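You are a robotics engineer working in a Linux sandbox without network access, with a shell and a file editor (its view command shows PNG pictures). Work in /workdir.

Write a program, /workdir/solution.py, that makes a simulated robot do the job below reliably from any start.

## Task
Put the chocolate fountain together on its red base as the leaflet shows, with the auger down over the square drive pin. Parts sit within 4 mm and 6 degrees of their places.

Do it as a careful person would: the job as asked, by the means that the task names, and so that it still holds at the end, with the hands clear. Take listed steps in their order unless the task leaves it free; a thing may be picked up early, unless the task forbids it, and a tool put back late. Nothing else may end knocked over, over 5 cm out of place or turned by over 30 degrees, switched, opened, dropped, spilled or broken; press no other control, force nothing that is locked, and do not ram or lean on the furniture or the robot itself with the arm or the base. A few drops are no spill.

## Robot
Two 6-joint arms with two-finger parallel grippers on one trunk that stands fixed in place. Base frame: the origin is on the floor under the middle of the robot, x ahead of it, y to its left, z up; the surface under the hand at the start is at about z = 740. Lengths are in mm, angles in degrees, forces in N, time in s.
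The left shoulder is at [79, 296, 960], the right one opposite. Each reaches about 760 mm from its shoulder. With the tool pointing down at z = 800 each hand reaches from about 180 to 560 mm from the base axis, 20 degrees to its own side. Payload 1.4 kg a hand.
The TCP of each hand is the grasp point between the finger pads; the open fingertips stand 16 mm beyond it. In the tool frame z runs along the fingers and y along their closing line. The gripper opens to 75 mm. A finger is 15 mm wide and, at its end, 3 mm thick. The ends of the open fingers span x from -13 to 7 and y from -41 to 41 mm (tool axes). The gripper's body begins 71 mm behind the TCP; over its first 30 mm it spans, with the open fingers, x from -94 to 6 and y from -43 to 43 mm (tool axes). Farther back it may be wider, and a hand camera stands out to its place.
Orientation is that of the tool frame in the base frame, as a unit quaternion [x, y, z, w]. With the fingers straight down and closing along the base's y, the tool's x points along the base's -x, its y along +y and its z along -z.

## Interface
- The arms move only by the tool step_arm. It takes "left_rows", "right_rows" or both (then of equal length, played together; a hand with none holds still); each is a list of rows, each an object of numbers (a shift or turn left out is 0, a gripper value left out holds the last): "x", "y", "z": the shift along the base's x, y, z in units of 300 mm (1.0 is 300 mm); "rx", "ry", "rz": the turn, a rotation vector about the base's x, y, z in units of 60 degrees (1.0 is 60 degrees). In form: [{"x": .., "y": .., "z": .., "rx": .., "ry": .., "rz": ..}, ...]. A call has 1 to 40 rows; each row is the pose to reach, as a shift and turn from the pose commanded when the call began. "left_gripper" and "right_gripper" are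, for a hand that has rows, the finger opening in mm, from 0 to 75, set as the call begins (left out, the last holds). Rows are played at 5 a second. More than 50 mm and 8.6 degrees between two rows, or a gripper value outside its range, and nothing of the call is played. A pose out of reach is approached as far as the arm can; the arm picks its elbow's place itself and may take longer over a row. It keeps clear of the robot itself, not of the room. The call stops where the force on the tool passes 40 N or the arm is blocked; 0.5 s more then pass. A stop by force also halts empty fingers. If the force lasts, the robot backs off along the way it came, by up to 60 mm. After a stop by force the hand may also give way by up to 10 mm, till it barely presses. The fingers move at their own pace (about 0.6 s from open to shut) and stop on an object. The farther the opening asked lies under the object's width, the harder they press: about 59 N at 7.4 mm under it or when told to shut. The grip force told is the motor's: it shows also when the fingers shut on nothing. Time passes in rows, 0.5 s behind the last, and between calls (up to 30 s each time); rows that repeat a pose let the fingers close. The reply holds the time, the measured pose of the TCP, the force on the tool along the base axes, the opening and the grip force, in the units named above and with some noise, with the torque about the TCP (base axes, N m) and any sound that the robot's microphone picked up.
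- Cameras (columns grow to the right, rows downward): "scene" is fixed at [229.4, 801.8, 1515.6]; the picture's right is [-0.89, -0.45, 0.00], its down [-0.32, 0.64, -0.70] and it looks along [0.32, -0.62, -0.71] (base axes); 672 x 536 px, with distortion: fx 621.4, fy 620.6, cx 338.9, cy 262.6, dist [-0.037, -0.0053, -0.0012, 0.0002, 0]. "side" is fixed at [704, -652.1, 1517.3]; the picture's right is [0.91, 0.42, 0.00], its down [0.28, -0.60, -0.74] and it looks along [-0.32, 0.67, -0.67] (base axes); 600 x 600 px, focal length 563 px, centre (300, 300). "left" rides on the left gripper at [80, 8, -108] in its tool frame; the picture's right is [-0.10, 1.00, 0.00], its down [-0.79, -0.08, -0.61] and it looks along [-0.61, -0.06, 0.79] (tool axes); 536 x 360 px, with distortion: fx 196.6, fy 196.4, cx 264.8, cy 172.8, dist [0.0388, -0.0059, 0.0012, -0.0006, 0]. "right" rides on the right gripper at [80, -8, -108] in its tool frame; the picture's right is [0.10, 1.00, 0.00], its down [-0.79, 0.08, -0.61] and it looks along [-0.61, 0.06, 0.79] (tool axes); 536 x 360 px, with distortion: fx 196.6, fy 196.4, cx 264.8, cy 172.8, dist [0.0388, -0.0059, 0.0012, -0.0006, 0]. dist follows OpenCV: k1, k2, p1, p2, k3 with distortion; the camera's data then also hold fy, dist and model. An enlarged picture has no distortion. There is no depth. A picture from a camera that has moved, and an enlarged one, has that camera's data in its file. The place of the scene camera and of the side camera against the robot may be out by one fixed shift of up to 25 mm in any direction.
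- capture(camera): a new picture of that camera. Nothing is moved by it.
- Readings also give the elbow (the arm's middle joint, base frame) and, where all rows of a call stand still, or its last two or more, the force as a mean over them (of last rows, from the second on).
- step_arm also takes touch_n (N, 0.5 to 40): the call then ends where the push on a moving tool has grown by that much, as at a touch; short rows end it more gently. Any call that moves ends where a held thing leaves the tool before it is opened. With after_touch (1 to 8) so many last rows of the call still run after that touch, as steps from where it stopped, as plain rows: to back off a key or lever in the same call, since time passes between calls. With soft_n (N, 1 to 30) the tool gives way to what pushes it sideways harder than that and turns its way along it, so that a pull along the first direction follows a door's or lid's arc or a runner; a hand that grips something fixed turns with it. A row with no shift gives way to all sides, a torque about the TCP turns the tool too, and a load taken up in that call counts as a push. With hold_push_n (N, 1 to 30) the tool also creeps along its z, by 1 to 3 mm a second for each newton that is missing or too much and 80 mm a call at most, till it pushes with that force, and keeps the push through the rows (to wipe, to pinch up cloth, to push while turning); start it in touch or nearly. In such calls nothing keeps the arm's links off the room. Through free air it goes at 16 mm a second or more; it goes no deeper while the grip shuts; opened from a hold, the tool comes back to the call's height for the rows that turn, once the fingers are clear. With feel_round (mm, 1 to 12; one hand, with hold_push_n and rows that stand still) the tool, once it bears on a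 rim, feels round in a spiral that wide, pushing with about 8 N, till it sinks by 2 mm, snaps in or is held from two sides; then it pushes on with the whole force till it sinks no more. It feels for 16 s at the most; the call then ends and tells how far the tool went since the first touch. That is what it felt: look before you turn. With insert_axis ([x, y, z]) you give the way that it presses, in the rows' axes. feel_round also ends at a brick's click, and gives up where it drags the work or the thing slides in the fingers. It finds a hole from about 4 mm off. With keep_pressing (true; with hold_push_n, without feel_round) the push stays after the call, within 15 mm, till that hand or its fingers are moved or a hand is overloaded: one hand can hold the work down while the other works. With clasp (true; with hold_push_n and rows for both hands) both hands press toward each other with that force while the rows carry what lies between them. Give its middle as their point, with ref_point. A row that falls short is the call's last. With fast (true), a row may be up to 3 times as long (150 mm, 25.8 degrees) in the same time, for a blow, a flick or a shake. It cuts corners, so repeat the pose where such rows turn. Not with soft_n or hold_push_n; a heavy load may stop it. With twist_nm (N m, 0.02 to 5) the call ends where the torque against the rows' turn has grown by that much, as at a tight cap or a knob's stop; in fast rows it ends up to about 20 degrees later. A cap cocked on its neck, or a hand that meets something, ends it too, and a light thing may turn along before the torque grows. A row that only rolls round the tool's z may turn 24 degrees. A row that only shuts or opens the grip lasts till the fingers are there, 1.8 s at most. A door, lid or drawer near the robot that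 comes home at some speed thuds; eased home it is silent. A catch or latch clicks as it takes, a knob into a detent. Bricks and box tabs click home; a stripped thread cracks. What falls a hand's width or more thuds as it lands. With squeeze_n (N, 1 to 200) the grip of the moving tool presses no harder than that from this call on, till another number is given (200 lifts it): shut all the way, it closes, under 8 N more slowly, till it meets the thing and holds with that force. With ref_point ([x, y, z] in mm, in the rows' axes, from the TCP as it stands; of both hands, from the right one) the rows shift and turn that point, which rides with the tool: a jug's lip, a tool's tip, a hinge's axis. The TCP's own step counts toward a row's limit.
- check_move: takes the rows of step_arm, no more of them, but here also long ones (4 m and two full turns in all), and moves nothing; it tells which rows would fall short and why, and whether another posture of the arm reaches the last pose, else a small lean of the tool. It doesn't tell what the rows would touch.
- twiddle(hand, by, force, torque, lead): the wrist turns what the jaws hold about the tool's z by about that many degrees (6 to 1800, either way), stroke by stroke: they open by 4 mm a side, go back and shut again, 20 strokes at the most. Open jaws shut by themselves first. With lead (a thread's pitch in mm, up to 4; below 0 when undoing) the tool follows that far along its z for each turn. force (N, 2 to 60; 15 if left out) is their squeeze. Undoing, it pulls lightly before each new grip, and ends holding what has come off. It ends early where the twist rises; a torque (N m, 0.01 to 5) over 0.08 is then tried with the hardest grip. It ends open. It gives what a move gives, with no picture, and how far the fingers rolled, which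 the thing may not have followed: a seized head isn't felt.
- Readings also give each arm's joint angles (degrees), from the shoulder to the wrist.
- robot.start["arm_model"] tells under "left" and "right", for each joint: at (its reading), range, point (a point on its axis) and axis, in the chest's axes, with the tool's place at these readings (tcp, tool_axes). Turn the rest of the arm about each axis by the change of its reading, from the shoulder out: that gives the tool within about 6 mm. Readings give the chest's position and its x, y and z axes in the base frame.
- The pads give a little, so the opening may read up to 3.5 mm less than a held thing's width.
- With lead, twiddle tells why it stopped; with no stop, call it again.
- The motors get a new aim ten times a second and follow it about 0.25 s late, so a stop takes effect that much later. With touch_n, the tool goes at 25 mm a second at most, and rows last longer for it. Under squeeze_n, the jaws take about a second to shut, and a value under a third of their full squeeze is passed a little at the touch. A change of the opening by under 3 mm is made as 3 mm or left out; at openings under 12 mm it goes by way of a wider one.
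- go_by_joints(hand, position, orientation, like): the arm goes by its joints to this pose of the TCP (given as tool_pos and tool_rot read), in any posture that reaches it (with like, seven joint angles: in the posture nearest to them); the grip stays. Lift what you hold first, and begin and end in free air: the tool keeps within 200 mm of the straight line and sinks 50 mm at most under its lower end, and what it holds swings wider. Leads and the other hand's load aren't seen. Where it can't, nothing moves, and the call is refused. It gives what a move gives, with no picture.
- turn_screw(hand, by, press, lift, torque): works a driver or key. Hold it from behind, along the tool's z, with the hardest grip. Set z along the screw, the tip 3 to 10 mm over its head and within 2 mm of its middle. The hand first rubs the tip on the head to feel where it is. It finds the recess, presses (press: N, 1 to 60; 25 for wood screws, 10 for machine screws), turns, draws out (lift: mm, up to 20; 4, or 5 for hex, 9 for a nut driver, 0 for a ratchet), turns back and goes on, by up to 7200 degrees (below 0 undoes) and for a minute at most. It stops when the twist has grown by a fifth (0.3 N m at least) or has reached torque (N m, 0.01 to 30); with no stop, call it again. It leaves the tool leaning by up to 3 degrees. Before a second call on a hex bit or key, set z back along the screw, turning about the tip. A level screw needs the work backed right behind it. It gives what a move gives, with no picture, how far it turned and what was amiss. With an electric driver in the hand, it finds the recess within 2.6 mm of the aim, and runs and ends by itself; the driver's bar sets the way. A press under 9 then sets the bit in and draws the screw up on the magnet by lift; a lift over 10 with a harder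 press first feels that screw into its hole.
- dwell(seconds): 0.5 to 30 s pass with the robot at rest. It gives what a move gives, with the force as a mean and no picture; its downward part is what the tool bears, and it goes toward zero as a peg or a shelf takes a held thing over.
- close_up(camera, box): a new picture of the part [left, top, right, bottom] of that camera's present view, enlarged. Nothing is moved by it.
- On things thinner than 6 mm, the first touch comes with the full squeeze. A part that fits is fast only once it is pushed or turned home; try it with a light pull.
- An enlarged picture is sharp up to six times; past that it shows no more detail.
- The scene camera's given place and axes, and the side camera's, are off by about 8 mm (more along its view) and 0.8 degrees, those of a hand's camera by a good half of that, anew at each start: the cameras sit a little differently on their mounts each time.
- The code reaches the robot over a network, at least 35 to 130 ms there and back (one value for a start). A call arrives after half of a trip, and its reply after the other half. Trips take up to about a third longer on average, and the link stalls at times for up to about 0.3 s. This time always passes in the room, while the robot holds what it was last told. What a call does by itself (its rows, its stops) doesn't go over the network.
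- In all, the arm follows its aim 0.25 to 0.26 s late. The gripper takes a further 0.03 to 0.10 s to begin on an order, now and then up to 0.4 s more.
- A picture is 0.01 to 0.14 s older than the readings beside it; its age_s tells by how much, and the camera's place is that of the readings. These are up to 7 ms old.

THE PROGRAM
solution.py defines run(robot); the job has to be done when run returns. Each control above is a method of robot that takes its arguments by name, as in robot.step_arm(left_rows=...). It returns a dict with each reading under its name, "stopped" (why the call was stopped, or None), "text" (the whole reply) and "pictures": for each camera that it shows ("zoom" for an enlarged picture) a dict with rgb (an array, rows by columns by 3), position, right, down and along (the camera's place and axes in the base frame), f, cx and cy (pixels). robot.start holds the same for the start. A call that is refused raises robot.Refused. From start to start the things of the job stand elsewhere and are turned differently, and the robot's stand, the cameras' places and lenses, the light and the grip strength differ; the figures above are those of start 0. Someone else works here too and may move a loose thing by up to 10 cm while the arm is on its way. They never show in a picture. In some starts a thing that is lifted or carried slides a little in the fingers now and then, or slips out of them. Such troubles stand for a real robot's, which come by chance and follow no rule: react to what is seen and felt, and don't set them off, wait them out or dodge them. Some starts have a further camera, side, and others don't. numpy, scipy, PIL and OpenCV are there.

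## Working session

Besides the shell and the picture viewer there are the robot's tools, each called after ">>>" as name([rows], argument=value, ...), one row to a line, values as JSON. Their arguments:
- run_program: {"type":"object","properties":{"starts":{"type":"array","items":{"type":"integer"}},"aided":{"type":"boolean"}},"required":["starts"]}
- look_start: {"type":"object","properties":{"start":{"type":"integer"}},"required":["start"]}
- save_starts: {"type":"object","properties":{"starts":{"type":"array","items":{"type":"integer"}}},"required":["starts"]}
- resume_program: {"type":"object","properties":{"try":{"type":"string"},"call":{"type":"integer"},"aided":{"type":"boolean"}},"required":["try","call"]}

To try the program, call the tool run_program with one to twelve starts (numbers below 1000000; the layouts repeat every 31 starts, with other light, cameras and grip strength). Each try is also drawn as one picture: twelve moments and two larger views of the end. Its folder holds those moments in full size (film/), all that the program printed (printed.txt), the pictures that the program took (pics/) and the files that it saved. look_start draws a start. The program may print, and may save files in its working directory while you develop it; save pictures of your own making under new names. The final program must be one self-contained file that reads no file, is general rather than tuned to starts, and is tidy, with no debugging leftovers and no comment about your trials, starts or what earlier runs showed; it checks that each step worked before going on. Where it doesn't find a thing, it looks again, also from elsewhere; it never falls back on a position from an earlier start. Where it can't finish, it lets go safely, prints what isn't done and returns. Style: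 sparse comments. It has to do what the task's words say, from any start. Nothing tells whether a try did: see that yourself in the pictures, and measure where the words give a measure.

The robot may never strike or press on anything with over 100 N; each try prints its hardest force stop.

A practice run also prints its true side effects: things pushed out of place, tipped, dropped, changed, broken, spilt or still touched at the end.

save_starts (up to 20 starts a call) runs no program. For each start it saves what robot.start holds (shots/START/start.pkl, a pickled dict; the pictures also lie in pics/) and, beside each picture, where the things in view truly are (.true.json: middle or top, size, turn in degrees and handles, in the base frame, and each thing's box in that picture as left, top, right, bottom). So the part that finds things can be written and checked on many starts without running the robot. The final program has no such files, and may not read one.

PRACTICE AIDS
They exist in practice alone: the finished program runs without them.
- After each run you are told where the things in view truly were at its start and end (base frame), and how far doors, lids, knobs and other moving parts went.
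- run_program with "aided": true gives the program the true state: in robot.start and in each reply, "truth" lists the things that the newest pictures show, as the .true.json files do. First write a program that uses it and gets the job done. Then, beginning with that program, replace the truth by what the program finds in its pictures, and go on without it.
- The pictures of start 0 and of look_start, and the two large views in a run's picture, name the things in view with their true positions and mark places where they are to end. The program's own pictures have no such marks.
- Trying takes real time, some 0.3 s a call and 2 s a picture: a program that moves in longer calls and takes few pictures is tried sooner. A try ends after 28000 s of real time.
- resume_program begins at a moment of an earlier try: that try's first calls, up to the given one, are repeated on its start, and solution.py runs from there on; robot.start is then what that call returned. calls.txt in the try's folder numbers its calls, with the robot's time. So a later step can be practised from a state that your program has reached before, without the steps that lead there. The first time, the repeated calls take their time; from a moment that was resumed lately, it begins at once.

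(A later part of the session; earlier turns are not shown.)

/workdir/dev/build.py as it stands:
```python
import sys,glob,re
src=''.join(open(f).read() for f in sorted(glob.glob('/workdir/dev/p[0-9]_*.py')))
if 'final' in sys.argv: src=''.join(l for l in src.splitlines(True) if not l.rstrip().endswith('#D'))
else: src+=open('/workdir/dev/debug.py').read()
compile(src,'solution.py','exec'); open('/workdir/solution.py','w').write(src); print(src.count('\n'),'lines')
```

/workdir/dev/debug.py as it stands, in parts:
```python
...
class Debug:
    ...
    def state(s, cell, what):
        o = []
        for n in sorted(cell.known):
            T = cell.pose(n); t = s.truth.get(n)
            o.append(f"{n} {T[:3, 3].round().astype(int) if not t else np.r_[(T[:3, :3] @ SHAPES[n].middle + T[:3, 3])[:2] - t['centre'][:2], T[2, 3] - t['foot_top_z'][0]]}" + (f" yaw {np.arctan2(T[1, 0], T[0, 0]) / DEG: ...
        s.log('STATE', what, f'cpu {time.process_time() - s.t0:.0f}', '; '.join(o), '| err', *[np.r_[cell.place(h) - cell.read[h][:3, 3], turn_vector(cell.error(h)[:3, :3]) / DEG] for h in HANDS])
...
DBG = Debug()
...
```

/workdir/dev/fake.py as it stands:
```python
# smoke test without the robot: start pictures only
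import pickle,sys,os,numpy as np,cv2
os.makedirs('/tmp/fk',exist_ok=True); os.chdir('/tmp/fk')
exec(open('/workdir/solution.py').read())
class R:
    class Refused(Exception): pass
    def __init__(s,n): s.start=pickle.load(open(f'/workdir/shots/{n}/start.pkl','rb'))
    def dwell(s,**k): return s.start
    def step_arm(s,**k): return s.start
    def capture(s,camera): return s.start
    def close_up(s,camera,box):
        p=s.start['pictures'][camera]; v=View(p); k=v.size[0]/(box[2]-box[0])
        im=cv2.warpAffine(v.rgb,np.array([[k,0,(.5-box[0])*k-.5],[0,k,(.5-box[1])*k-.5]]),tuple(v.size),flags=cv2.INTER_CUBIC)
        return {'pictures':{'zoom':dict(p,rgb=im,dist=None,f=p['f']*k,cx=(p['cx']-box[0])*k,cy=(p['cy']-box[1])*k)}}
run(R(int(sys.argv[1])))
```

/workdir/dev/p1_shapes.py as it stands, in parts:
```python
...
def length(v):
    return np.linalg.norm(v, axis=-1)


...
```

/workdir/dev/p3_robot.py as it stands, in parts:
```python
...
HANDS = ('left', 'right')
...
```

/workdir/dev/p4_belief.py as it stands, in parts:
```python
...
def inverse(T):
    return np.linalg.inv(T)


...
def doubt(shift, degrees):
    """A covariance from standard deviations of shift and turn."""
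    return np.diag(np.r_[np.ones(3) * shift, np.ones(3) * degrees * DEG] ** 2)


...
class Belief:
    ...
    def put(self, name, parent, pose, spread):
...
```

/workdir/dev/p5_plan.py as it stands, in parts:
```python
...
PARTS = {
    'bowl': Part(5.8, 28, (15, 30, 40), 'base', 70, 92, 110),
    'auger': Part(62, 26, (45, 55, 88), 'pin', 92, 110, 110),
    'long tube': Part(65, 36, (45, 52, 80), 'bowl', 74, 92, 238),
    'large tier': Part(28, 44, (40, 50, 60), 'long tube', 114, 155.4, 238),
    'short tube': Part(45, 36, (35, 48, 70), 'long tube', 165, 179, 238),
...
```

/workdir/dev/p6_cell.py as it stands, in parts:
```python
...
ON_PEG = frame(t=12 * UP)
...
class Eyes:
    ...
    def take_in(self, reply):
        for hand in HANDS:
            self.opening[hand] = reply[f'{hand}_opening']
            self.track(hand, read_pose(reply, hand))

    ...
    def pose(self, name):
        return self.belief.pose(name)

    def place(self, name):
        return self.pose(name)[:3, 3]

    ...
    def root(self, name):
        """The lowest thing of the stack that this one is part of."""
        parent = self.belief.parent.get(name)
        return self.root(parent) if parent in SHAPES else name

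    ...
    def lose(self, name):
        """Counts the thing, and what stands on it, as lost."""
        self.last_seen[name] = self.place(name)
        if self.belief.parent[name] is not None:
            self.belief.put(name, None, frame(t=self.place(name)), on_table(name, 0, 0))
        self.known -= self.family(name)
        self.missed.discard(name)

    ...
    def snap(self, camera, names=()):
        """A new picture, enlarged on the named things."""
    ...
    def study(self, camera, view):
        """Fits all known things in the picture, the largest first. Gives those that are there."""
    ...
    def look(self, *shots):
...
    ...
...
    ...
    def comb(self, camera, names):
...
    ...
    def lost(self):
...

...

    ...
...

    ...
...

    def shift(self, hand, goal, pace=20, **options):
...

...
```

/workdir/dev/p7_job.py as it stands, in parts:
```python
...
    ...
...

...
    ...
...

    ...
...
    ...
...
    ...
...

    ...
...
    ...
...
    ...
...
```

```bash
        DBG.picture(self, camera, view)  #D
        self.missed |= {self.root(name) for name in absent - set(self.held.values())}
        self.missed -= {self.root(name) for name in seen}
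        return seen

    def look(self, *shots):
        """Takes and studies a picture for each (camera, names) that can show one of the names. Gives what was seen."""
        self.take_in(self.robot.dwell(seconds=0.5))
        views = []
        for camera, names in shots:
            lens, screens = copy.copy(self.lens[camera]), self.screens(camera)
            lens.f, lens.centre, lens.size = 6 * lens.f, 6 * lens.centre, 6 * lens.size
            shown = [name for name in names if self.share_seen(camera, lens, name, screens) > 0.15]
            if shown or not names:
                views.append((camera, self.snap(camera, shown)))
        return set().union(*[self.study(camera, view) for camera, view in views])

    def calibrate_fingers(self, hand):
        """Finds how the hand's camera sits, from the fingers' outline."""
        wire, view = finger_wire(self.opening[hand]), self.snap(hand)
        T, spread = self.belief.expect(f'{hand} camera', hand, wire.middle)
        fit = locate(view, wire, *split(T), spread, [])
        DBG.log('fingers', hand, fit and round(fit.support, 2))  #D
        if fit is not None and fit.support > 0.55:
            self.belief.fuse(f'{hand} camera', hand, wire, fit, view.f)
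            return True
        return False

    def vacant(self, camera, name, T):
        """Whether the thing could stand at T and be seen there, for all that is known."""
        middle = carry(T, SHAPES[name].middle[None])
        core = 0.7 * getattr(SHAPES[name], 'radius', 35)
        if any(SOLIDS[other].distance(carry(inverse(self.pose(other)), middle))[0] < core for other in self.known):
            return False
        middle = carry(inverse(self.pose(f'{camera} camera')), middle)
        return not hidden(middle, self.screens(camera).get('leaflet', []))[0]

    def candidates(self, camera, view, name, z, near):
        """The likeliest poses of a thing that stands at height z."""
        shape, eye = SHAPES[name], self.pose(f'{camera} camera')
        step = 10.0 if name == 'leaflet' else 3.0
        xs, ys = np.arange(500 if name == 'leaflet' else 170, 980, step), np.arange(-480, 780, step)
        angles = np.arange(-30, 31, 5) * DEG if name == 'leaflet' else np.arange(6) * shape.period / 6
        turns = about_z(np.unique(angles))
        screens = [s for other, group in self.screens(camera).items() if other not in SHAPES for s in group]
        score, which = scan(view, split(eye), shape, xs, ys, z, screens, turns)
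        if near is not None:
            score[np.hypot(xs[:, None] - near[0], ys - near[1]) < 130] *= 1.4
        peaks = np.argwhere((score == cv2.dilate(score, np.ones((11, 11)))) & (score > 0.05))
        found = [(score[i, j], frame(turns[which[i, j]], [xs[i], ys[j], z])) for i, j in peaks]
        found = [(s, T) for s, T in sorted(found, key=lambda c: -c[0])[:40]
                 if self.vacant(camera, name, T) and painted(view, name, inverse(eye) @ T)]
        return [T for s, T in found[:3] if s > 0.55 * found[0][0]]

    def find(self, camera, view, name):
        """Searches the picture for a lost thing, and checks each find in an enlarged picture."""
        mark = 'bowl' if self.belief.parent.get('bowl') == name else name
        rise, spread, finds = PARTS['bowl'].seat * (mark != name), on_table(name, 300, 6), []
        for T in self.candidates(camera, view, mark, TABLE_Z + rise, self.last_seen.get(name)):
            self.belief.put(name, None, moved(T, -rise * UP), spread)
            close, screens = self.snap(camera, [mark]), self.screens(camera)
            DBG.keep(self, camera, close, mark)  #D
            fit = self.match(camera, close, mark, screens, True)
            good = fit and fit.support > LEAST_SUPPORT.get(mark, 0.48) and painted(close, mark, frame(fit.R, fit.t))
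            if good and self.share_seen(camera, close, mark, screens) > 0.45:
                finds.append((fit, close, T))
            DBG.log('candidate', camera, name, T[:2, 3], fit and round(fit.support, 2), good, len(finds))  #D
            fit and DBG.fit(self, camera, close, mark, fit, 1, good)  #D
            DBG.picture(self, camera, close)  #D
            if finds and finds[-1][0].support > 0.68:
                break
        if finds:
            fit, close, T = max(finds, key=lambda f: f[0].support)
            self.belief.put(name, None, moved(T, -rise * UP), spread)
            self.accept(camera, close, mark, fit)
            self.known |= self.family(name) - {'pin'}
            self.unspun |= self.family(name) & {'auger'}

    def find_auger(self, camera):
        """Looks for the auger on its peg."""
        self.belief.put('auger', 'peg block', ON_PEG, doubt((0.7, 0.7, 0.3), (0.8, 0.8, 0)))
        self.known.add('auger')
        self.unspun.add('auger')
        if 'auger' not in self.look((camera, ['auger', 'peg block'])):
            self.lose('auger')

    def comb(self, camera, names):
        self.take_in(self.robot.dwell(seconds=0.5))
        view = self.snap(camera)
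        self.study(camera, view)
        for name in names:
            if name in self.known or self.root(name) != name:
                continue
            if name != 'auger':
                self.find(camera, view, name)
            elif 'peg block' in self.known:
                self.find_auger(camera)


# ---------------------------------------------------------------- moving

PARKED = (45, 250)
GIVE = np.r_[3.5, 3.5, np.inf, np.array([1.3, 1.3, 2]) * DEG]


def apart(A, B):
    """The shift and the turn, along the base's axes, from pose B to pose A."""
    return np.r_[A[:3, 3] - B[:3, 3], turn_vector(A[:3, :3] @ B[:3, :3].T)]


def stepped(T, step):
    return frame(turn(step[3:]) @ T[:3, :3], T[:3, 3] + step[:3])


class Arms(Eyes):
    """Moves the arms by true poses. The joints are soft: the stretch from reading to command sets the force."""

    def __init__(self, robot):
        super().__init__(robot)
        self.command, self.rest = dict(self.read), {hand: np.zeros(6) for hand in HANDS}
        self.wanted = list(LOOSE)

    def lost(self):
        return [name for name in self.wanted if name not in self.known]

    def things(self):
        return {name: self.pose(name) for name in self.known - set(self.held.values())}

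    def space(self, hand, shared=True):
        other = other_hand(hand)
        others = self.balls(other, self.load(other)) if shared else None
        return Space(hand, self.error(hand), self.things(), others, 150 * bool(self.lost()))

    def spaces(self):
        return [self.space(hand, False) for hand in HANDS]

    def load(self, hand):
        """Balls round the fingers and what they hold, in the tool's frame."""
        balls, name = finger_balls(self.opening[hand]), self.held[hand]
        return balls if name is None else np.vstack([balls, carry_balls(self.belief.local(name), SOLIDS[name].balls())])

    def holding(self, hand, T):
        """The tool pose that brings the held part to T."""
        return T @ inverse(self.belief.local(self.held[hand]))

    def reading(self, hand, T):
        """What the motors will read with the tool truly at T."""
        guess = T @ inverse(self.error(hand))
        error = Posture(hand, guess).screws() @ self.belief.x[self.belief.slot[f'{hand} joints']]
        true = self.pose(f'{hand} stand') @ moved(guess, -MOUNT[hand]) @ frame(turn(error[3:]), error[:3])
        return T @ inverse(true @ self.belief.local(hand)) @ guess

    def stretch(self, hand):
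        return apart(self.command[hand], self.read[hand])

    def play(self, hand, poses, **options):
        """Moves the hand through the poses. Gives why it was stopped, if it was."""
        poses, start, stopped = [self.reading(hand, T) for T in poses], self.read[hand], None
        while poses and not stopped:
            batch, poses = poses[:40], poses[40:]
            steps = np.array([apart(T, start) for T in batch])
            rows = [dict(zip(('x', 'y', 'z', 'rx', 'ry', 'rz'), row))
                    for row in (steps / np.repeat([300, 60 * DEG], 3)).tolist()]
            reply = self.robot.step_arm(**{f'{hand}_rows': rows}, **options)
            self.take_in(reply)
            DBG.move(self, hand, start, batch, options, reply)  #D
            stopped, start = reply['stopped'], batch[-1]
            self.command[hand] = self.read[hand] if stopped else stepped(self.command[hand], steps[-1])
        name = self.held[hand]
        if name and (self.opening[hand] < PARTS[name].width / 2 or 'left the tool' in (stopped or '')):
            self.dropped(hand)
            raise Trouble(f'the {name} slipped out of the {hand} hand')
        return stopped

    def dropped(self, hand):
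        name, self.held[hand] = self.held[hand], None
        self.lose(name)

    def shift(self, hand, goal, pace=20, **options):
        return self.play(hand, sweep(hand, self.pose(hand), goal, pace), **options)

    def steer(self, hand, goal, point=ORIGIN, within=(0.5, 1.5), tries=6, **options):
        """In free air, corrects until the point of the tool is at its goal, level and upright within the given mm."""
        for _ in range(tries):
            now = self.pose(hand)
            miss = (carry(goal, point[None]) - carry(now, point[None]))[0]
            square = length(apart(goal, now)[3:]) < 0.5 * DEG + 0.5 * DEG * within[0]
            if abs(miss[2]) < within[1]:
                if square and length(miss[:2]) < within[0]:
                    break
                miss[2] = 0
            R = (now if square else goal)[:3, :3]
            if self.shift(hand, frame(R, carry(now, point[None])[0] + miss - R @ point), **options):
                break
        self.rest[hand] = self.stretch(hand)

    def nudge(self, hand, goal):
        """A step towards the goal for a hand that may be hemmed in: it strains only lightly sideways."""
        now, strained = self.pose(hand), self.stretch(hand) - self.rest[hand]
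        return self.shift(hand, stepped(now, np.clip(strained + apart(goal, now), -GIVE, GIVE) - strained), touch_n=15)

    def press(self, hand, depth):
        """Sets the command that far under the reading."""
        self.shift(hand, moved(self.pose(hand), -UP * (depth + self.stretch(hand)[2])))

    def hoist(self, hand, rise):
        """Lifts the hand straight up in short steps."""
        start = self.pose(hand)
        for _ in range(int(rise / 10) + 4):
            height = self.place(hand)[2] - start[2, 3]
            if height > rise - 4:
                return
            self.shift(hand, moved(start, UP * (height + 12)), 8)
        raise Trouble(f'the {hand} hand does not come up')

    def travel(self, hand, goal):
        route = plan_route(self.space(hand), self.pose(hand), goal, self.load(hand), 22 if self.held[hand] else 32)
        if route is None:
            raise Trouble(f'no free way for the {hand} arm')
        DBG.route(self, hand, route)  #D
        stopped = self.play(hand, route)
        if stopped:
            raise Trouble(f'the {hand} arm was stopped: {stopped}')

    def grip(self, hand, opening):
        self.play(hand, [self.pose(hand)] * 5, **{f'{hand}_gripper': float(min(opening, WIDE_OPEN))})

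    def park(self, hand, bearing=PARKED[0], reach=PARKED[1]):
        bearing *= DEG * SIDE[hand]
        goal = frame(aim(bearing, 35 * DEG), MOUNT[hand] + [reach * np.cos(bearing), reach * np.sin(bearing), 70])
        if length(goal[:3, 3] - self.place(hand)) > 30:
            self.travel(hand, goal)

    def withdraw(self, hand):
        """Takes the hand out of any tight spot: straight up with a part, open and backwards without."""
        if not self.held[hand] and self.opening[hand] < WIDE_OPEN - 5:
            self.grip(hand, WIDE_OPEN)
        ways = [(0, 24)] if self.held[hand] else [(back / 2, up / 2) for back, up in sorted(WAYS_IN)]
        for _ in range(9):
            poses = np.array([backed_off(self.pose(hand), *way) for way in [(0, 0)] + ways])
            gaps, slacks = self.space(hand).check(poses, self.load(hand))
            scores = np.where(slacks > 0, np.minimum(gaps, 16), -np.inf)[1:]
            if gaps[0] > 17 or scores.max() < min(gaps[0] - 2, 6) and not self.held[hand] or np.isinf(scores.max()):
                return
            if self.held[hand]:
                self.hoist(hand, 24)
            elif self.shift(hand, poses[1 + scores.argmax()], touch_n=20):
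                return

    def view_from(self, hand, point, distance, elevation, room=40, skip=0, busy=np.zeros((0, 4))):
        """Brings the hand's camera to bear on the point, clear of the busy balls. Gives whether there was a way."""
        def in_sight(T):
            eye = carry(T, CAMERA_AT[None])[0]
            screens = [carry_balls(frame(t=-eye), np.vstack([self.balls(other_hand(hand)), busy]))]
            screens += [(SHAPES[name], *split(moved(self.pose(name), -eye))) for name in self.known & {'leaflet'}]
            return hidden(point + np.array(box((-25, 25), (-25, 25), (-25, 25))) - eye, screens).mean() < 0.2

        space = self.space(hand)
        space.others = np.vstack([space.others, busy])
        poses = [T for T in lookouts(space, point, distance, elevation, room) if in_sight(T)]
        for T in (poses[skip:] + poses[:skip])[:4]:
            if plan_route(self.space(hand), self.pose(hand), T, self.load(hand), 32) is not None:
                self.travel(hand, T)
                return True
        return False
E
python3 - <<'E'
s=open('p6_cell.py').read()
s=s.replace("ORIGIN = np.zeros(3)\n","ORIGIN = np.zeros(3)\nLOOSE = ('base', 'leaflet', 'bowl', 'large tier', 'small tier', 'peg block', 'auger', 'long tube', 'short tube', 'crown')\n")
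s=s.replace("the largest first. Gives those that are there, and those that aren't.","the largest first. Gives those that are there.")
open('p6_cell.py','w').write(s)
s=open('p2_vision.py').read()
s=s.replace('''the best over the turns, which turn, and the share seen."""''','''the best over the turns, and which turn that is."""''')
s=s.replace("    which, share = np.zeros(score.shape, int), score.copy()\n","    which = np.zeros(score.shape, int)\n")
s=s.replace("maps, scores, shares = view.responses(shrink), [], []","maps, scores = view.responses(shrink), []")
s=s.replace("            shares.append(inside.mean(1))\n","").replace("        share[part][visible[part]] = shares[0]\n","").replace("return score, which, share","return score, which")
s=s.replace("xs, ys, z, screens, turns=(np.eye(3),)):","xs, ys, z, screens, turns):")
open('p2_vision.py','w').write(s)
E
cat > p7_job.py <<'E'


# ---------------------------------------------------------------- the job

PATIENCE = 24
AWKWARD = -4.5
SPINS = np.arange(0, 360, 5) * DEG


class Builder(Arms):
    def __init__(self, robot):
        super().__init__(robot)
        self.built, self.homes, self.spin = [], {}, 0.0
        self.fingers_seen, self.calibrated = set(), []
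        self.moves, self.insertions, self.corrections = Counter(), Counter(), Counter()

    # ---- finding things

    def viewpoints(self):
        """Yields cameras, and moves the arms on to new places in between."""
        def hand_views(points, skip):
            for point in points:
                for hand in sorted(HANDS, key=lambda h: length(MOUNT[h] - point) + 500 * bool(self.held[h])):
                    self.park(other_hand(hand))
                    if self.view_from(hand, np.r_[point[:2], TABLE_Z], 340, 50, skip=skip):
                        yield hand
                        break

        def fixed_views(*parked):
            for hand in HANDS:
                self.park(hand, *parked)
            yield from self.fixed

        def last_places():
            return [self.last_seen[name] for name in self.lost() if name in self.last_seen]

        grid = np.array(box((450, 620, 330), (200, -50, 450, -250), [TABLE_Z]))
        yield from self.fixed + self.calibrated
        yield from fixed_views(*PARKED)
        yield from hand_views(last_places(), 0)
        yield from fixed_views(20, 270)
        yield from fixed_views(75, 240)
        yield from hand_views(grid, 0)
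        yield from hand_views(last_places() + list(grid[:4]), 8)

    def hunt(self):
        """Looks for all lost things. Those that are only obstacles are given up after a while."""
        for count, camera in enumerate(self.viewpoints()):
            self.comb(camera, self.lost())
            self.recheck()
            spare = {'leaflet', 'peg block'} if 'auger' in self.known else {'leaflet'}
            if count > 8 and spare.issuperset(self.lost()):
                self.wanted = [name for name in self.wanted if name in self.known]
            if not self.lost():
                return
        raise Trouble('not found: ' + ', '.join(self.lost()), PATIENCE / 2)

    def recheck(self):
        """Looks closely at each thing that was missed; if no camera shows it, it is lost."""
        for name in sorted(self.missed & self.known):
            self.look(*[(camera, sorted(self.family(name) & self.known)) for camera in self.fixed + self.calibrated])
            if name in self.missed:
                print(f'The {name} is no longer where it was.')
                self.lose(name)

    def calibrate(self, hand):
        """Learns the arm's errors from the things that its camera sees."""
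        self.park(other_hand(hand))
        marks = sorted(('base', 'bowl', 'large tier', 'small tier'),
                       key=lambda name: abs(self.place(name)[1] - 100 - 100 * SIDE[hand]))
        for skip, name in itertools.product((0, 6), marks):
            if self.view_from(hand, self.place(name) + 40 * UP, 330, 45, 60, skip):
                if hand not in self.fingers_seen and self.calibrate_fingers(hand):
                    self.fingers_seen.add(hand)
                before = copy.deepcopy((self.belief, self.missed, self.unspun))
                if len(self.look((hand, ()))) > max(1, len(self.missed)):
                    self.calibrated.append(hand)
                    return
                self.belief, self.missed, self.unspun = before
        raise Trouble(f'the {hand} camera shows nothing that is known', PATIENCE / 3)

    def take_stock(self):
        if not self.known:
            for hand in HANDS:
                if hand not in self.fingers_seen and self.calibrate_fingers(hand):
                    self.fingers_seen.add(hand)
                self.park(hand)
        else:
            self.look(*[(camera, ()) for camera in self.fixed])
        while self.lost() or self.missed & self.known or len(self.calibrated) < len(HANDS):
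            self.recheck()
            if self.lost():
                self.hunt()
                self.look(*[(camera, ()) for camera in self.fixed])
                DBG.state(self, 'found')  #D
            elif len(self.calibrated) < len(HANDS):
                self.calibrate(HANDS[::-1][len(self.calibrated)])
                DBG.state(self, 'calibrated')  #D
        for name in PARTS:
            self.homes.setdefault(name, self.place(name)[:2])

    def read_pin(self):
        """Finds how the square drive pin is turned."""
        self.belief.put('pin', 'base', np.eye(4), doubt(0.1, 0))
        for skip, hand in itertools.product((0, 4, 10), HANDS):
            self.park(other_hand(hand))
            if self.view_from(hand, self.place('base') + 100 * UP, 190, 40, 30, skip):
                if not self.look((hand, ())) & self.family('base'):
                    self.missed.add('base')
                    raise Trouble('the base is not seen')
                self.known.add('pin')
                self.unspun.add('pin')
                if 'pin' in self.look((hand, ['pin'])):
                    DBG.state(self, 'pin')  #D
                    return
                self.known.discard('pin')
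        raise Trouble('the drive pin is not seen', PATIENCE / 3)

    # ---- taking and leaving parts

    def take(self, name, plan):
        """Grips the part."""
        hand, part = plan.hand, PARTS[name]
        axes = (self.pose(name) @ plan.grip)[:3, :3]

        def goal():
            T = self.pose(name)
            spin = turn_vector(axes @ (T @ plan.grip)[:3, :3].T) @ T[:3, 2]
            return T @ frame(turn(UP * spin)) @ plan.grip

        def fail(what):
            self.grip(hand, WIDE_OPEN)
            self.shift(hand, backed_off(goal(), *plan.standoff), touch_n=20)
            self.missed.add(self.root(name))
            self.lose(name)
            raise Trouble(f'the {name} {what}')

        def sight(strict):
            if name not in self.look((hand, [name])) and (strict or self.root(name) in self.missed):
                fail('is not where it was')

        self.park(other_hand(hand))
        self.travel(hand, backed_off(goal(), *plan.standoff))
        self.look((hand, ()))
        self.unspun |= {name} & {'auger'}
        sight(True)
        self.shift(hand, moved(goal(), 12 * UP))
        sight(False)
        self.steer(hand, moved(goal(), 5 * UP), within=(1, 2), tries=2)
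        self.steer(hand, goal(), within=(1, 1.2), tries=3, touch_n=15)
        sight(False)
        self.steer(hand, goal(), within=(0.8, 0.8), tries=5, touch_n=15)
        DBG.log('grip miss', (inverse(goal()) @ self.pose(hand))[:3, 3].round(1))  #D
        self.grip(hand, 0)
        if not 0.65 * part.width < self.opening[hand] < part.width + 3:
            fail('is not between the fingers')
        T = inverse(self.pose(hand)) @ self.pose(name)
        R = turn(righting(T[:3, 2], unit(T[:3, 2] * [1, 0, 1]))) @ T[:3, :3]
        self.belief.put(name, hand, frame(R, T[:3, 3] * [1, 0, 1]), doubt(1.5, (2, 2, 5 * (name == 'auger'))))
        self.belief.loosen(hand, doubt(1, 0.3))
        self.held[hand] = name
        DBG.inhand(self, hand)  #D

    def pick(self, name, plan):
        self.take(name, plan)
        self.hoist(plan.hand, HOVER)
        self.check_hold(plan.hand)

    def check_hold(self, hand):
        """Finds how the part lies in the fingers, allowing for ever larger slides."""
        name = self.held[hand]
        for shift in (0.5, 6, 12):
            self.slide(hand, shift, 1.5 * shift)
            if name in self.look((hand, [name])):
                DBG.inhand(self, hand)  #D
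                return
            self.shift(hand, moved(self.pose(hand), 2 * UP))
        raise Trouble(f'the {name} is not seen in the {hand} hand', 3)

    def dropped(self, hand):
        name = self.held[hand]
        if 'base' in self.known and length((self.place(name) - self.place('base'))[:2]) < 8:
            self.held[hand] = None
            self.belief.put(name, PARTS[name].support, inverse(self.pose(PARTS[name].support)) @ self.seat(name),
                            doubt((1, 1, 6), (3, 3, 0)))
        else:
            super().dropped(hand)

    def align(self, hand, T):
        self.steer(hand, self.holding(hand, T), self.belief.local(self.held[hand])[:3, 3], (0.5, 3), 4)

    def lower(self, hand, target, until, mouth):
        """Lowers the held part along target(height), with care at the mouth. Gives the height where it ended."""
        def offset():
            height = self.place(self.held[hand])[2] - target(0)[2, 3]
            return height, length((self.place(self.held[hand]) - target(height)[:3, 3])[:2])

        (height, aside), lag, waits = offset(), -4.0, 0
        while height > until - 1 and lag < (3 if height < until + 2 else 7):
            step = np.clip((height - (max(mouth, until) if height > mouth - 4 else until)) / 2.5, 2.5, 12)
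            if aside > 0.8 and 0.5 < height - mouth < 6 and waits < 4:
                step, waits = 0, waits + 1
            aimed = height - step
            stopped = self.nudge(hand, self.holding(hand, target(aimed)))
            height, aside = offset()
            lag = 0.8 * lag + height - aimed
            DBG.offset(self, self.held[hand], target(0), f'lag {lag:.1f}')  #D
            if stopped or self.rest[hand][2] - self.stretch(hand)[2] > 20:
                break
        return height

    def let_go(self, hand, parent, pose, spread):
        name, self.held[hand] = self.held[hand], None
        self.belief.put(name, parent, inverse(self.pose(parent)) @ pose, spread)
        self.grip(hand, self.opening[hand] + 10)
        self.grip(hand, WIDE_OPEN)
        self.shift(hand, backed_off(self.pose(hand), *WAYS_IN[1]))

    def set_down(self, hand):
        """Stands the held part on the table where it is best fitted from, or the auger on its peg."""
        name = self.held[hand]
        pegged = name == 'auger' and 'peg block' in self.known
        spots = [((self.pose('peg block') @ ON_PEG)[:3, 3], 0)] if pegged else self.spots(name)
        space = self.space(hand, False)
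        scores = np.array([seat_scores(space, spot, HOVER, self.holding(hand, frame(about_z(SPINS), spot))) + onward
                           for spot, onward in spots])
        if not np.isfinite(scores).any():
            raise Trouble(f'no place to put the {name} down', 4)
        i, j = np.unravel_index(scores.argmax(), scores.shape)
        DBG.log('set down', name, spots[i], round(scores.max(), 1))  #D

        def target(height):
            foot = (self.pose('peg block') @ ON_PEG)[:3, 3] if pegged else spots[i][0]
            return frame(about_z(SPINS[j]), foot + height * UP)

        self.park(other_hand(hand))
        self.travel(hand, self.holding(hand, target(HOVER + 20 * pegged)))
        self.check_hold(hand)
        self.look((hand, ()), *[(camera, [name]) for camera in self.fixed])
        if self.missed & self.known:
            raise Trouble('something has been moved')
        self.align(hand, target(12 + 18 * pegged))
        height = self.lower(hand, target, -3, 18 if pegged else -10)
        self.press(hand, -1)
        if height > 5:
            raise Trouble(f'the {name} does not reach the table')
        rest = frame(target(0)[:3, :3], [*self.place(name)[:2], target(0)[2, 3]])
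        self.let_go(hand, 'peg block' if pegged else None, rest, on_table(name, 2, 10))
        if name not in self.look((hand, [name])):
            self.lose(name)

    def spots(self, name):
        return free_spots(self.spaces(), self.things(), name, np.array(list(self.homes.values())))

    def make_way(self, todo):
        """Moves a part that would be hard to fit from where it stands. Gives whether there was one."""
        spaces, things = self.spaces(), self.things()
        for name in todo:
            direct = plan_fitting(spaces, things, name).score
            if direct < AWKWARD and name != 'auger' and (self.moves[name] < 2 or np.isinf(direct)):
                plan = plan_relay(spaces, things, name, self.spots(name))
                DBG.log('relay?', name, round(direct, 1), round(plan.score, 1), plan.hand)  #D
                if plan.score > max(direct + 1.5, -25 if name == todo[0] else AWKWARD):
                    self.pick(name, plan)
                    self.moves[name] += 1
                    self.set_down(plan.hand)
                    return True
        return False

    # ---- fitting parts

    def seat(self, name, height=0.0):
        """The part's pose that high over its seat. The way leads through the top of its support, which may lean."""
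        part, base = PARTS[name], self.pose('pin' if name == 'auger' else 'base')
        top = carry(self.pose(part.support), getattr(SOLIDS[part.support], 'height', 0) * UP[None])[0]
        lean = (top - base[:3, 3]) * [1, 1, 0] * np.clip(height / (part.mouth - part.seat), 0, 1)
        return moved(base @ frame(about_z(self.spin)), lean + UP * (part.seat + height))

    def height(self, name):
        return self.place(name)[2] - self.place('base')[2] - PARTS[name].seat

    def misfit(self, name):
        """How far the part is from its place; under 1 is good."""
        T = inverse(self.pose('base')) @ self.pose(name)
        aside = length(carry(T, np.outer([0, min(SOLIDS[name].height, 90)], UP))[:, :2]).max()
        return max(aside / 2.2, abs(self.height(name)) / 2, length(T[:2, 2]) / (2.5 * DEG))

    def survey_top(self, hand, name):
        """Looks at the part and the fountain's top with all cameras. Gives what was seen."""
        top = [name] + (self.built or ['base'])[-2:]
        for tube in set(self.built) & {'long tube', 'short tube', 'auger'}:
            self.belief.loosen(tube, doubt(0, (0.4, 0.4, 0)))
        seen = self.look((hand, [name]), *[(camera, top) for camera in self.lens if camera != hand])
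        DBG.offset(self, name, self.seat(name), f'misfit {self.misfit(name):.2f}')  #D
        if not seen & (self.family('base') - {name}):
            self.missed.add('base')
            raise Trouble('the fountain is not seen')
        return seen

    def watch(self, hand):
        self.slide(hand, 0.7, 1)
        if self.held[hand] not in self.survey_top(hand, self.held[hand]):
            self.check_hold(hand)

    def post_observer(self, hand):
        """Brings the other hand's camera to bear on the fountain's top, clear of where this hand will go."""
        name, other = self.held[hand], other_hand(hand)
        home = self.holding(hand, self.seat(name))
        busy = self.space(hand).balls(np.array([home, backed_off(home, *WAYS_IN[1])])).reshape(-1, 4)
        point = self.place('base') + UP * (PARTS[name].over - 10)
        if self.view_from(other, point, 280, 20, 35, 3 * (self.insertions[name] - 1), busy):
            self.look((other, ()))

    def choose_spin(self, hand):
        """Settles from which side the held part is fitted. Gives whether there is one."""
        name = self.held[hand]
        part, spins = PARTS[name], SPINS[::18] if name == 'auger' else SPINS
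        self.spin = 0.0
        seats = self.seat(name) @ frame(about_z(spins))
        scores = seat_scores(self.space(hand, False), seats[0, :3, 3], part.over - part.seat + HOVER,
                             self.holding(hand, seats))
        self.spin = spins[scores.argmax()]
        DBG.log('spin score', round(scores.max(), 1))  #D
        return np.isfinite(scores.max())

    def wiggle(self, hand):
        """Circles a part that has stuck under a light push, and twists the auger. Gives whether it sank."""
        name = self.held[hand]
        self.press(hand, 7 - self.rest[hand][2])
        start = self.height(name)
        for radius, twist in ((2, 0), (3, 10), (3, -20), (4, 30), (4, -40), (5, 20)):
            now, foot = self.pose(hand), self.place(name)
            if name == 'auger':
                self.belief.spin('pin', twist * DEG)
                self.shift(hand, frame(about_z(twist * DEG), foot) @ moved(now, -foot), touch_n=15)
                now = self.pose(hand)
            self.play(hand, moved(now, np.vstack([ring(radius, 0, 8), [radius, 0, 0], ORIGIN])), touch_n=15)
            DBG.offset(self, name, self.seat(name), 'wiggle')  #D
            if self.height(name) < start - 2:
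                return True
        return False

    def work_down(self, hand, until):
        """Lowers the held part onto the fountain until it is that high over its seat."""
        name = self.held[hand]
        for _ in range(4):
            height = self.lower(hand, lambda h: self.seat(name, h), until, PARTS[name].mouth - PARTS[name].seat)
            if until and height < until + 4:
                return
            self.press(hand, -1)
            self.watch(hand)
            if self.height(name) < until + 2:
                return
            if self.height(name) < height + 1.5 and not self.wiggle(hand):
                break
        if name == 'auger':
            self.known.discard('pin')
        raise Trouble(f'the {name} does not go down')

    def install(self, hand):
        name = self.held[hand]
        over, mouth = PARTS[name].over - PARTS[name].seat, PARTS[name].mouth - PARTS[name].seat
        self.insertions[name] += 1
        self.park(other_hand(hand))
        self.travel(hand, self.holding(hand, self.seat(name, over + HOVER)))
        self.post_observer(hand)
        self.watch(hand)
        self.align(hand, self.seat(name, over + 13))
        self.watch(hand)
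        self.align(hand, self.seat(name, over + 11))
        if over > mouth + 15:
            self.work_down(hand, mouth + 12)
            self.watch(hand)
        self.work_down(hand, 0)
        self.settle(hand)

    def settle(self, hand):
        """Stands the seated part upright, lets go of it and checks it."""
        name = self.held[hand]
        for _ in range(3):
            if self.misfit(name) < 0.7:
                break
            for depth in (2, 1, 1):
                self.nudge(hand, self.holding(hand, self.seat(name, min(self.height(name), 0) - depth)))
            self.press(hand, -1)
            self.watch(hand)
        if self.height(name) > 2.5:
            raise Trouble(f'the {name} does not go home')
        self.let_go(hand, PARTS[name].support, self.pose(name), doubt((0.8, 0.8, 1.2), (1.5, 1.5, 3 * (name == 'auger'))))
        self.inspect(hand, name)

    def inspect(self, hand, name):
        """Counts a part that was left on the fountain as built if it sits well."""
        if name not in self.survey_top(hand, name):
            self.belief.loosen(name, doubt((2, 2, 6), (4, 4, 0)))
            self.unspun |= {name} & {'auger'}
            if self.view_from(hand, self.place(name) + 20 * UP, 220, 35, 30):
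                self.look((hand, ()))
            if name not in self.survey_top(hand, name):
                self.lose(name)
                raise Trouble(f'the {name} is not on the fountain')
        if self.misfit(name) < 1 + 0.25 * min(self.corrections[name], 3):
            self.built.append(name)
            DBG.state(self, name)  #D

    def correct(self, name):
        """Grips a part that sits badly and sets it right, or lifts it off for a new try."""
        options, plans = grips(name, SPINS, PARTS[name].tilts[1] * DEG), []
        for space in self.spaces():
            scores = seat_scores(space.without(name), self.place(name), HOVER, self.pose(name) @ options)
            plans.append(Plan(scores.max(), space.hand, options[scores.argmax()], WAYS_IN[1]))
        plan = max(plans, key=lambda p: p.score)
        if np.isinf(plan.score):
            raise Trouble(f'no grip on the {name}', 4)
        self.corrections[name] += 1
        self.take(name, plan)
        self.spin = 0.0
        self.spin = turn_vector(self.seat(name)[:3, :3].T @ self.pose(name)[:3, :3])[2]
        self.post_observer(plan.hand)
        self.watch(plan.hand)
        if self.height(name) > 2:
            self.work_down(plan.hand, 0)
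        self.settle(plan.hand)

    # ---- the whole

    def advance(self):
        """Does the next step of the job."""
        self.take_stock()
        todo = [name for name in PARTS if name not in self.built]
        name, hand = todo[0], next((hand for hand in HANDS if self.held[hand]), None)
        DBG.log('=====', name, hand)  #D
        if name == 'auger' and 'pin' not in self.known and not hand:
            self.read_pin()
        elif hand:
            fits = self.held[hand] == name and PARTS[name].support in self.known and self.choose_spin(hand)
            if fits:
                self.install(hand)
            else:
                self.set_down(hand)
        elif self.root(name) == 'base':
            self.inspect(min(HANDS, key=lambda h: length(self.place(h) - self.place(name))), name)
            if name not in self.built:
                self.correct(name)
        elif not self.make_way(todo):
            plan = plan_fitting(self.spaces(), self.things(), name)
            if np.isinf(plan.score):
                raise Trouble(f'no grip on the {name}', 4)
            DBG.log('plan', round(plan.score, 1), plan.hand, plan.standoff)  #D
            self.pick(name, plan)

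    def attempt(self, step, *arguments):
        """Runs a step. Gives the weight of its trouble, or 0."""
        try:
            step(*arguments)
        except (Trouble, self.robot.Refused, np.linalg.LinAlgError) as trouble:
            print(f'Setback: {trouble}')
            DBG.log('TROUBLE', trouble, '' if isinstance(trouble, Trouble) else traceback.format_exc())  #D
            return getattr(trouble, 'weight', 1)
        return 0

    def withdraw_both(self):
        for hand in HANDS:
            self.attempt(self.withdraw, hand)

    def build(self):
        patience = PATIENCE
        while len(self.built) < len(PARTS) and patience > 0:
            weight = self.attempt(self.advance)
            patience -= weight + 0.15
            if weight:
                self.withdraw_both()
        for hand in HANDS:
            for _ in range(3):
                if self.held[hand] and self.attempt(self.set_down, hand):
                    self.withdraw_both()
        for hand in HANDS:
            self.attempt(self.park, hand)
        return [name for name in PARTS if name not in self.built]


def run(robot):
    undone = Builder(robot).build()
    print('Not fitted: ' + ', '.join(undone) if undone else 'The fountain is put together.')
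E
sed -i 's/^from collections import namedtuple/from collections import Counter, namedtuple/' p1_shapes.py
python3 - <<'E'
s=open('debug.py').read()
s=s.replace("    def state(s, cell, what):","""    def route(s, cell, hand, route):
        g, k = cell.space(hand).check(route, cell.load(hand)); s.log(f' route {hand[0]} {len(route)} gap {g.min():.0f} slack {k.min():.0f}')
    def state(s, cell, what):""")
s=s.replace("'op', r[hand + '_opening'],","'st', cell.stretch(hand)[:3] + poses[-1][:3, 3] - start[:3, 3], 'op', r[hand + '_opening'],")
open('debug.py','w').write(s)
E
cd ..; python3 dev/build.py; python3 -m pyflakes solution.py 2>/dev/null | head; cd dev; timeout 300 python3 fake.py 2; cut -c1-170 /tmp/fk/log.txt | head -70
```

```text
1987 lines
Setback: not found: auger, long tube, short tube
Setback: not found: auger, long tube, short tube
Not fitted: bowl, auger, long tube, large tier, short tube, small tier, crown
  1 fingers left 0.92
  1  route l 16 gap 23 slack 13
  2  mv l 16r [-48.8 203.4  44.5] err [  48.8 -203.4  -44.5] [-13.5  33.1 -43.5] F [0 0 0] st [-48.8 203.4  44.5] op 74.9
  3 fingers right 0.85
  3  route r 30 gap 23 slack 8
  4  mv r 30r [ -34.8 -458.7   44.9] err [ 34.8 458.7 -44.9] [14.1 33.3 43.8] F [0 0 0] st [ -34.8 -458.7   44.9] op 74.9
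  6 pic 0 scene x1.0 
  7 candidate scene base [488. 279.] 0.4 True 1
  7 pic 1 scene x3.9 ba40/100/s2n17
  8 candidate scene base [482. 321.] 0.22 False 1
  8 pic 2 scene x3.9 !ba22/100/s1n14
  9 candidate scene leaflet [760. -10.] 0.68 True 1
  9 pic 3 scene x1.9 le68/100/s5n24
 10 candidate scene bowl [428. 594.] 0.46 False 0
 10 pic 4 scene x4.5 !bo46/100/s1n16
 11 candidate scene large tier [383.  42.] 0.55 True 1
 11 pic 5 scene x4.2 lati55/100/s1n14
 12 candidate scene small tier [ 350. -141.] 0.5 True 1
 12 pic 6 scene x4.7 smti50/100/s1n13
 13 candidate scene peg block [527. 420.] 0.46 True 1
 13 pic 7 scene x6.0 pebl46/100/s3n16
 15 pic 8 scene x6.0 ba42/21/s1n4 !au42/98/s2n13 pebl49/91/s3n7
 16 candidate scene long tube [692. 282.] 0.33 False 0
 16 pic 9 scene x5.4 !lotu33/100/s1n12
 17 candidate scene long tube [404.   6.] 0.2 False 0
 17 pic 10 scene x5.2 !lotu20/100/s1n10
 18 candidate scene long tube [407. 354.] 0.14 False 0
 18 pic 11 scene x5.4 !lotu14/100/s2n10
 19 candidate scene short tube [398. 381.] 0.3 False 0
 19 pic 12 scene x6.0 !shtu30/100/s5n11
 20 candidate scene short tube [698. 303.] 0.15 False 0
 20 pic 13 scene x5.9 !shtu15/100/s1n10
 21 candidate scene crown [ 473. -132.] 0.48 False 0
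 21 pic 14 scene x5.6 !cr48/100/s2n11
 23 pic 15 side x1.0 ba69/100/s1n12 le81/72/s3n9 lati68/94/s1n2 pebl64/100/s2n2 smti40/79/s1n1
 24 candidate side bowl [425. 594.] 0.54 True 1
 24 pic 16 side x2.9 bo54/100/s3n17
 26 pic 17 side x5.5 !ba32/28/s3n5 !au37/100/s2n12 pebl44/84/s3n8
 27 candidate side long tube [608.   6.] 0.14 False 0
 27 pic 18 side x6.0 !lotu14/100/s1n8
 28 candidate side long tube [698. 294.] 0.23 False 0
 28 pic 19 side x6.0 !lotu23/100/s1n10
 29 candidate side long tube [422. -27.] 0.14 False 0
 29 pic 20 side x6.0 !lotu14/100/s1n9
 30 candidate side short tube [395. 393.] 0.34 False 0
 30 pic 21 side x5.6 !shtu34/100/s4n12
 31 candidate side crown [ 482. -123.] 0.36 False 0
 31 pic 22 side x6.0 !cr36/100/s1n9
 32 candidate side crown [929. 138.] 0.21 False 0
 32 pic 23 side x6.0 !cr21/100/s1n8
 33 candidate side crown [ 791. -381.] 0.15 False 0
 33 pic 24 side x6.0 !cr15/100/s1n6
 33  route l 16 gap 23 slack 13
 34  mv l 16r [-48.8 203.4  44.5] err [  48.8 -203.4  -44.5] [-13.5  33.1 -43.5] F [0 0 0] st [-97.6 406.8  89. ] op 74.9
 34  route r 30 gap 23 slack 8
 35  mv r 30r [ -34.8 -458.7   44.9] err [ 34.8 458.7 -44.9] [14.1 33.3 43.8] F [0 0 0] st [ -69.6 -917.4   89.8] op 74.9
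 37 pic 25 scene x1.0 le84/64/s2n5 ba70/100/s1n0 bo72/100/s2n3 lati75/100/s0n1 smti72/100/s1n1 pebl68/100/s1n0
 39 pic 26 scene x6.0 ba43/22/s1n3 !bo32/33/s2n5 !au41/100/s1n13 pebl50/93/s2n5
 40 candidate scene long tube [689. 300.] 0.32 False 0
 40 pic 27 scene x5.4 !lotu32/100/s1n12
 41 candidate scene long tube [401. 369.] 0.16 False 0
 41 pic 28 scene x5.4 !lotu16/100/s1n10
 42 candidate scene short tube [392. 396.] 0.3 False 0
 42 pic 29 scene x6.0 !shtu30/100/s5n11
 43 candidate scene short tube [692. 321.] 0.16 False 0
 43 pic 30 scene x5.9 !shtu16/100/s1n10
 44 candidate scene crown [ 473. -117.] 0.48 False 0
 44 pic 31 scene x5.6 !cr48/100/s1n11
 46 pic 32 side x1.0 bo70/100/s2n3 ba63/100/s2n1 le80/74/s2n3 lati65/96/s0n1 pebl73/88/s0n0 smti36/90/s0n0
 48 pic 33 side x5.6 !ba32/28/s4n3 !au38/96/s2n11 pebl44/84/s2n5
```

```bash
cd /workdir/dev; python3 - <<'E'
def sub(f,a,b):
    s=open(f).read(); assert s.count(a)==1,(a,s.count(a)); open(f,'w').write(s.replace(a,b))
def cut(f,a,b,new=''):
    s=open(f).read(); i=s.index(a); j=s.index(b,i); open(f,'w').write(s[:i]+new+s[j:])
f='p6_cell.py'
sub(f,'''        return set().union(*[self.study(camera, view) for camera, view in views])
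''','''        seen = set().union(*[self.study(camera, view) for camera, view in views])
        self.missed -= {self.root(name) for name in seen}
        return seen
''')
cut(f,'    def find_auger','\n# ---------------------------------------------------------------- moving','''    def find_on(self, camera, name, support, pose, spread):
        """Looks for a lost thing at one place, on top of another."""
        last = self.last_seen.get(name)
        self.belief.put(name, support, pose, spread)
        self.known.add(name)
        self.unspun |= {name} & {'auger'}
        if name not in self.look((camera, [name])):
            self.lose(name)
            self.last_seen[name] = last

''')
cut(f,'''    def dropped(self, hand):''','    def shift(')
sub(f,'''            self.dropped(hand)
''','''            self.held[hand] = None
            self.lose(name)
''')
f='p7_job.py'
cut(f,'''    def dropped(self, hand):''','    def align(')
sub(f,'''            return [self.last_seen[name] for name in self.lost() if name in self.last_seen]''','''            return [self.last_seen[name] for name in self.lost() if self.last_seen.get(name) is not None]''')
sub(f,'''    def hunt(self):''','''    def comb(self, camera):
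        """Searches what one camera shows for all lost things."""
        self.take_in(self.robot.dwell(seconds=0.5))
        view = self.snap(camera)
        self.study(camera, view)
        for name in self.lost():
            last = self.last_seen.get(name)
            if name in self.todo()[:1] and 'base' in self.known and last is not None and self.root(name) == name \\
                    and length((last - self.place('base'))[:2]) < 25:
                support = PARTS[name].support
                self.find_on(camera, name, support, inverse(self.pose(support)) @ self.seat(name, 3),
                             doubt((1.2, 1.2, 6), (3, 3, 0)))
            if name in self.known or self.root(name) != name:
                continue
            if name != 'auger':
                self.find(camera, view, name)
            elif 'peg block' in self.known:
                self.find_on(camera, name, 'peg block', ON_PEG, doubt((0.7, 0.7, 0.3), (0.8, 0.8, 0)))

    def hunt(self):''')
sub(f,"self.comb(camera, self.lost())","self.comb(camera)")
sub(f,'''    # ---- finding things
''','''    def todo(self):
        return [name for name in PARTS if name not in self.built]

    # ---- finding things
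''')
cut(f,"        while self.lost() or self.missed","        for name in PARTS:\n            self.homes",'''        self.recheck()
        for hand in HANDS[::-1]:
            if self.lost():
                self.hunt()
                self.look(*[(camera, ()) for camera in self.fixed])
                DBG.state(self, 'found')  #D
            if hand not in self.calibrated:
                self.calibrate(hand)
                self.recheck()
                DBG.state(self, 'calibrated')  #D
        if self.lost():
            self.hunt()
''')
sub(f,"        todo = [name for name in PARTS if name not in self.built]\n        name, hand = todo[0],","        name, hand = self.todo()[0],")
sub(f,"if name == 'auger' and 'pin' not in self.known and not hand:","if name == 'auger' and 'pin' not in self.known:")
sub(f,'''        elif hand:
            fits = self.held[hand] == name and PARTS[name].support in self.known and self.choose_spin(hand)
            if fits:
                self.install(hand)
            else:
                self.set_down(hand)
''','''        elif hand and self.held[hand] == name and self.choose_spin(hand):
            self.install(hand)
        elif hand:
            self.set_down(hand)
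''')
sub(f,"elif not self.make_way(todo):","elif not self.make_way():")
sub(f,"def make_way(self, todo):","def make_way(self):")
sub(f,"        spaces, things = self.spaces(), self.things()\n        for name in todo:","        spaces, things, todo = self.spaces(), self.things(), self.todo()\n        for name in todo:")
sub(f,"while len(self.built) < len(PARTS) and patience > 0:","while self.todo() and patience > 0:")
sub(f,"            self.attempt(self.park, hand)\n        return [name for name in PARTS if name not in self.built]","            self.attempt(self.park, hand)\n        return self.todo()")
sub(f,"for skip, hand in itertools.product((0, 4, 10), HANDS):","for skip, hand in itertools.product((0, 4, 10), sorted(HANDS, key=lambda h: bool(self.held[h]))):")
E
cd ..; python3 dev/build.py; cd dev; timeout 100 python3 fake.py 2; tail -3 /tmp/fk/log.txt | cut -c1-200; grep -n "Error" /tmp/fk/log.txt
```

```text
1989 lines
129  mv r 30r [ -34.8 -458.7   44.9] err [ 34.8 458.7 -44.9] [14.1 33.3 43.8] F [0 0 0] st [ -734.2 -9144.1   898. ] op 74.9
129 TROUBLE not found: auger, long tube, short tube, crown 
132 pic 71 scene x1.0 le82/64/s3n3 ba69/100/s1n0 bo71/86/s1n1 lati75/100/s0n1 smti72/100/s1n0 pebl53/100/s0n0
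```

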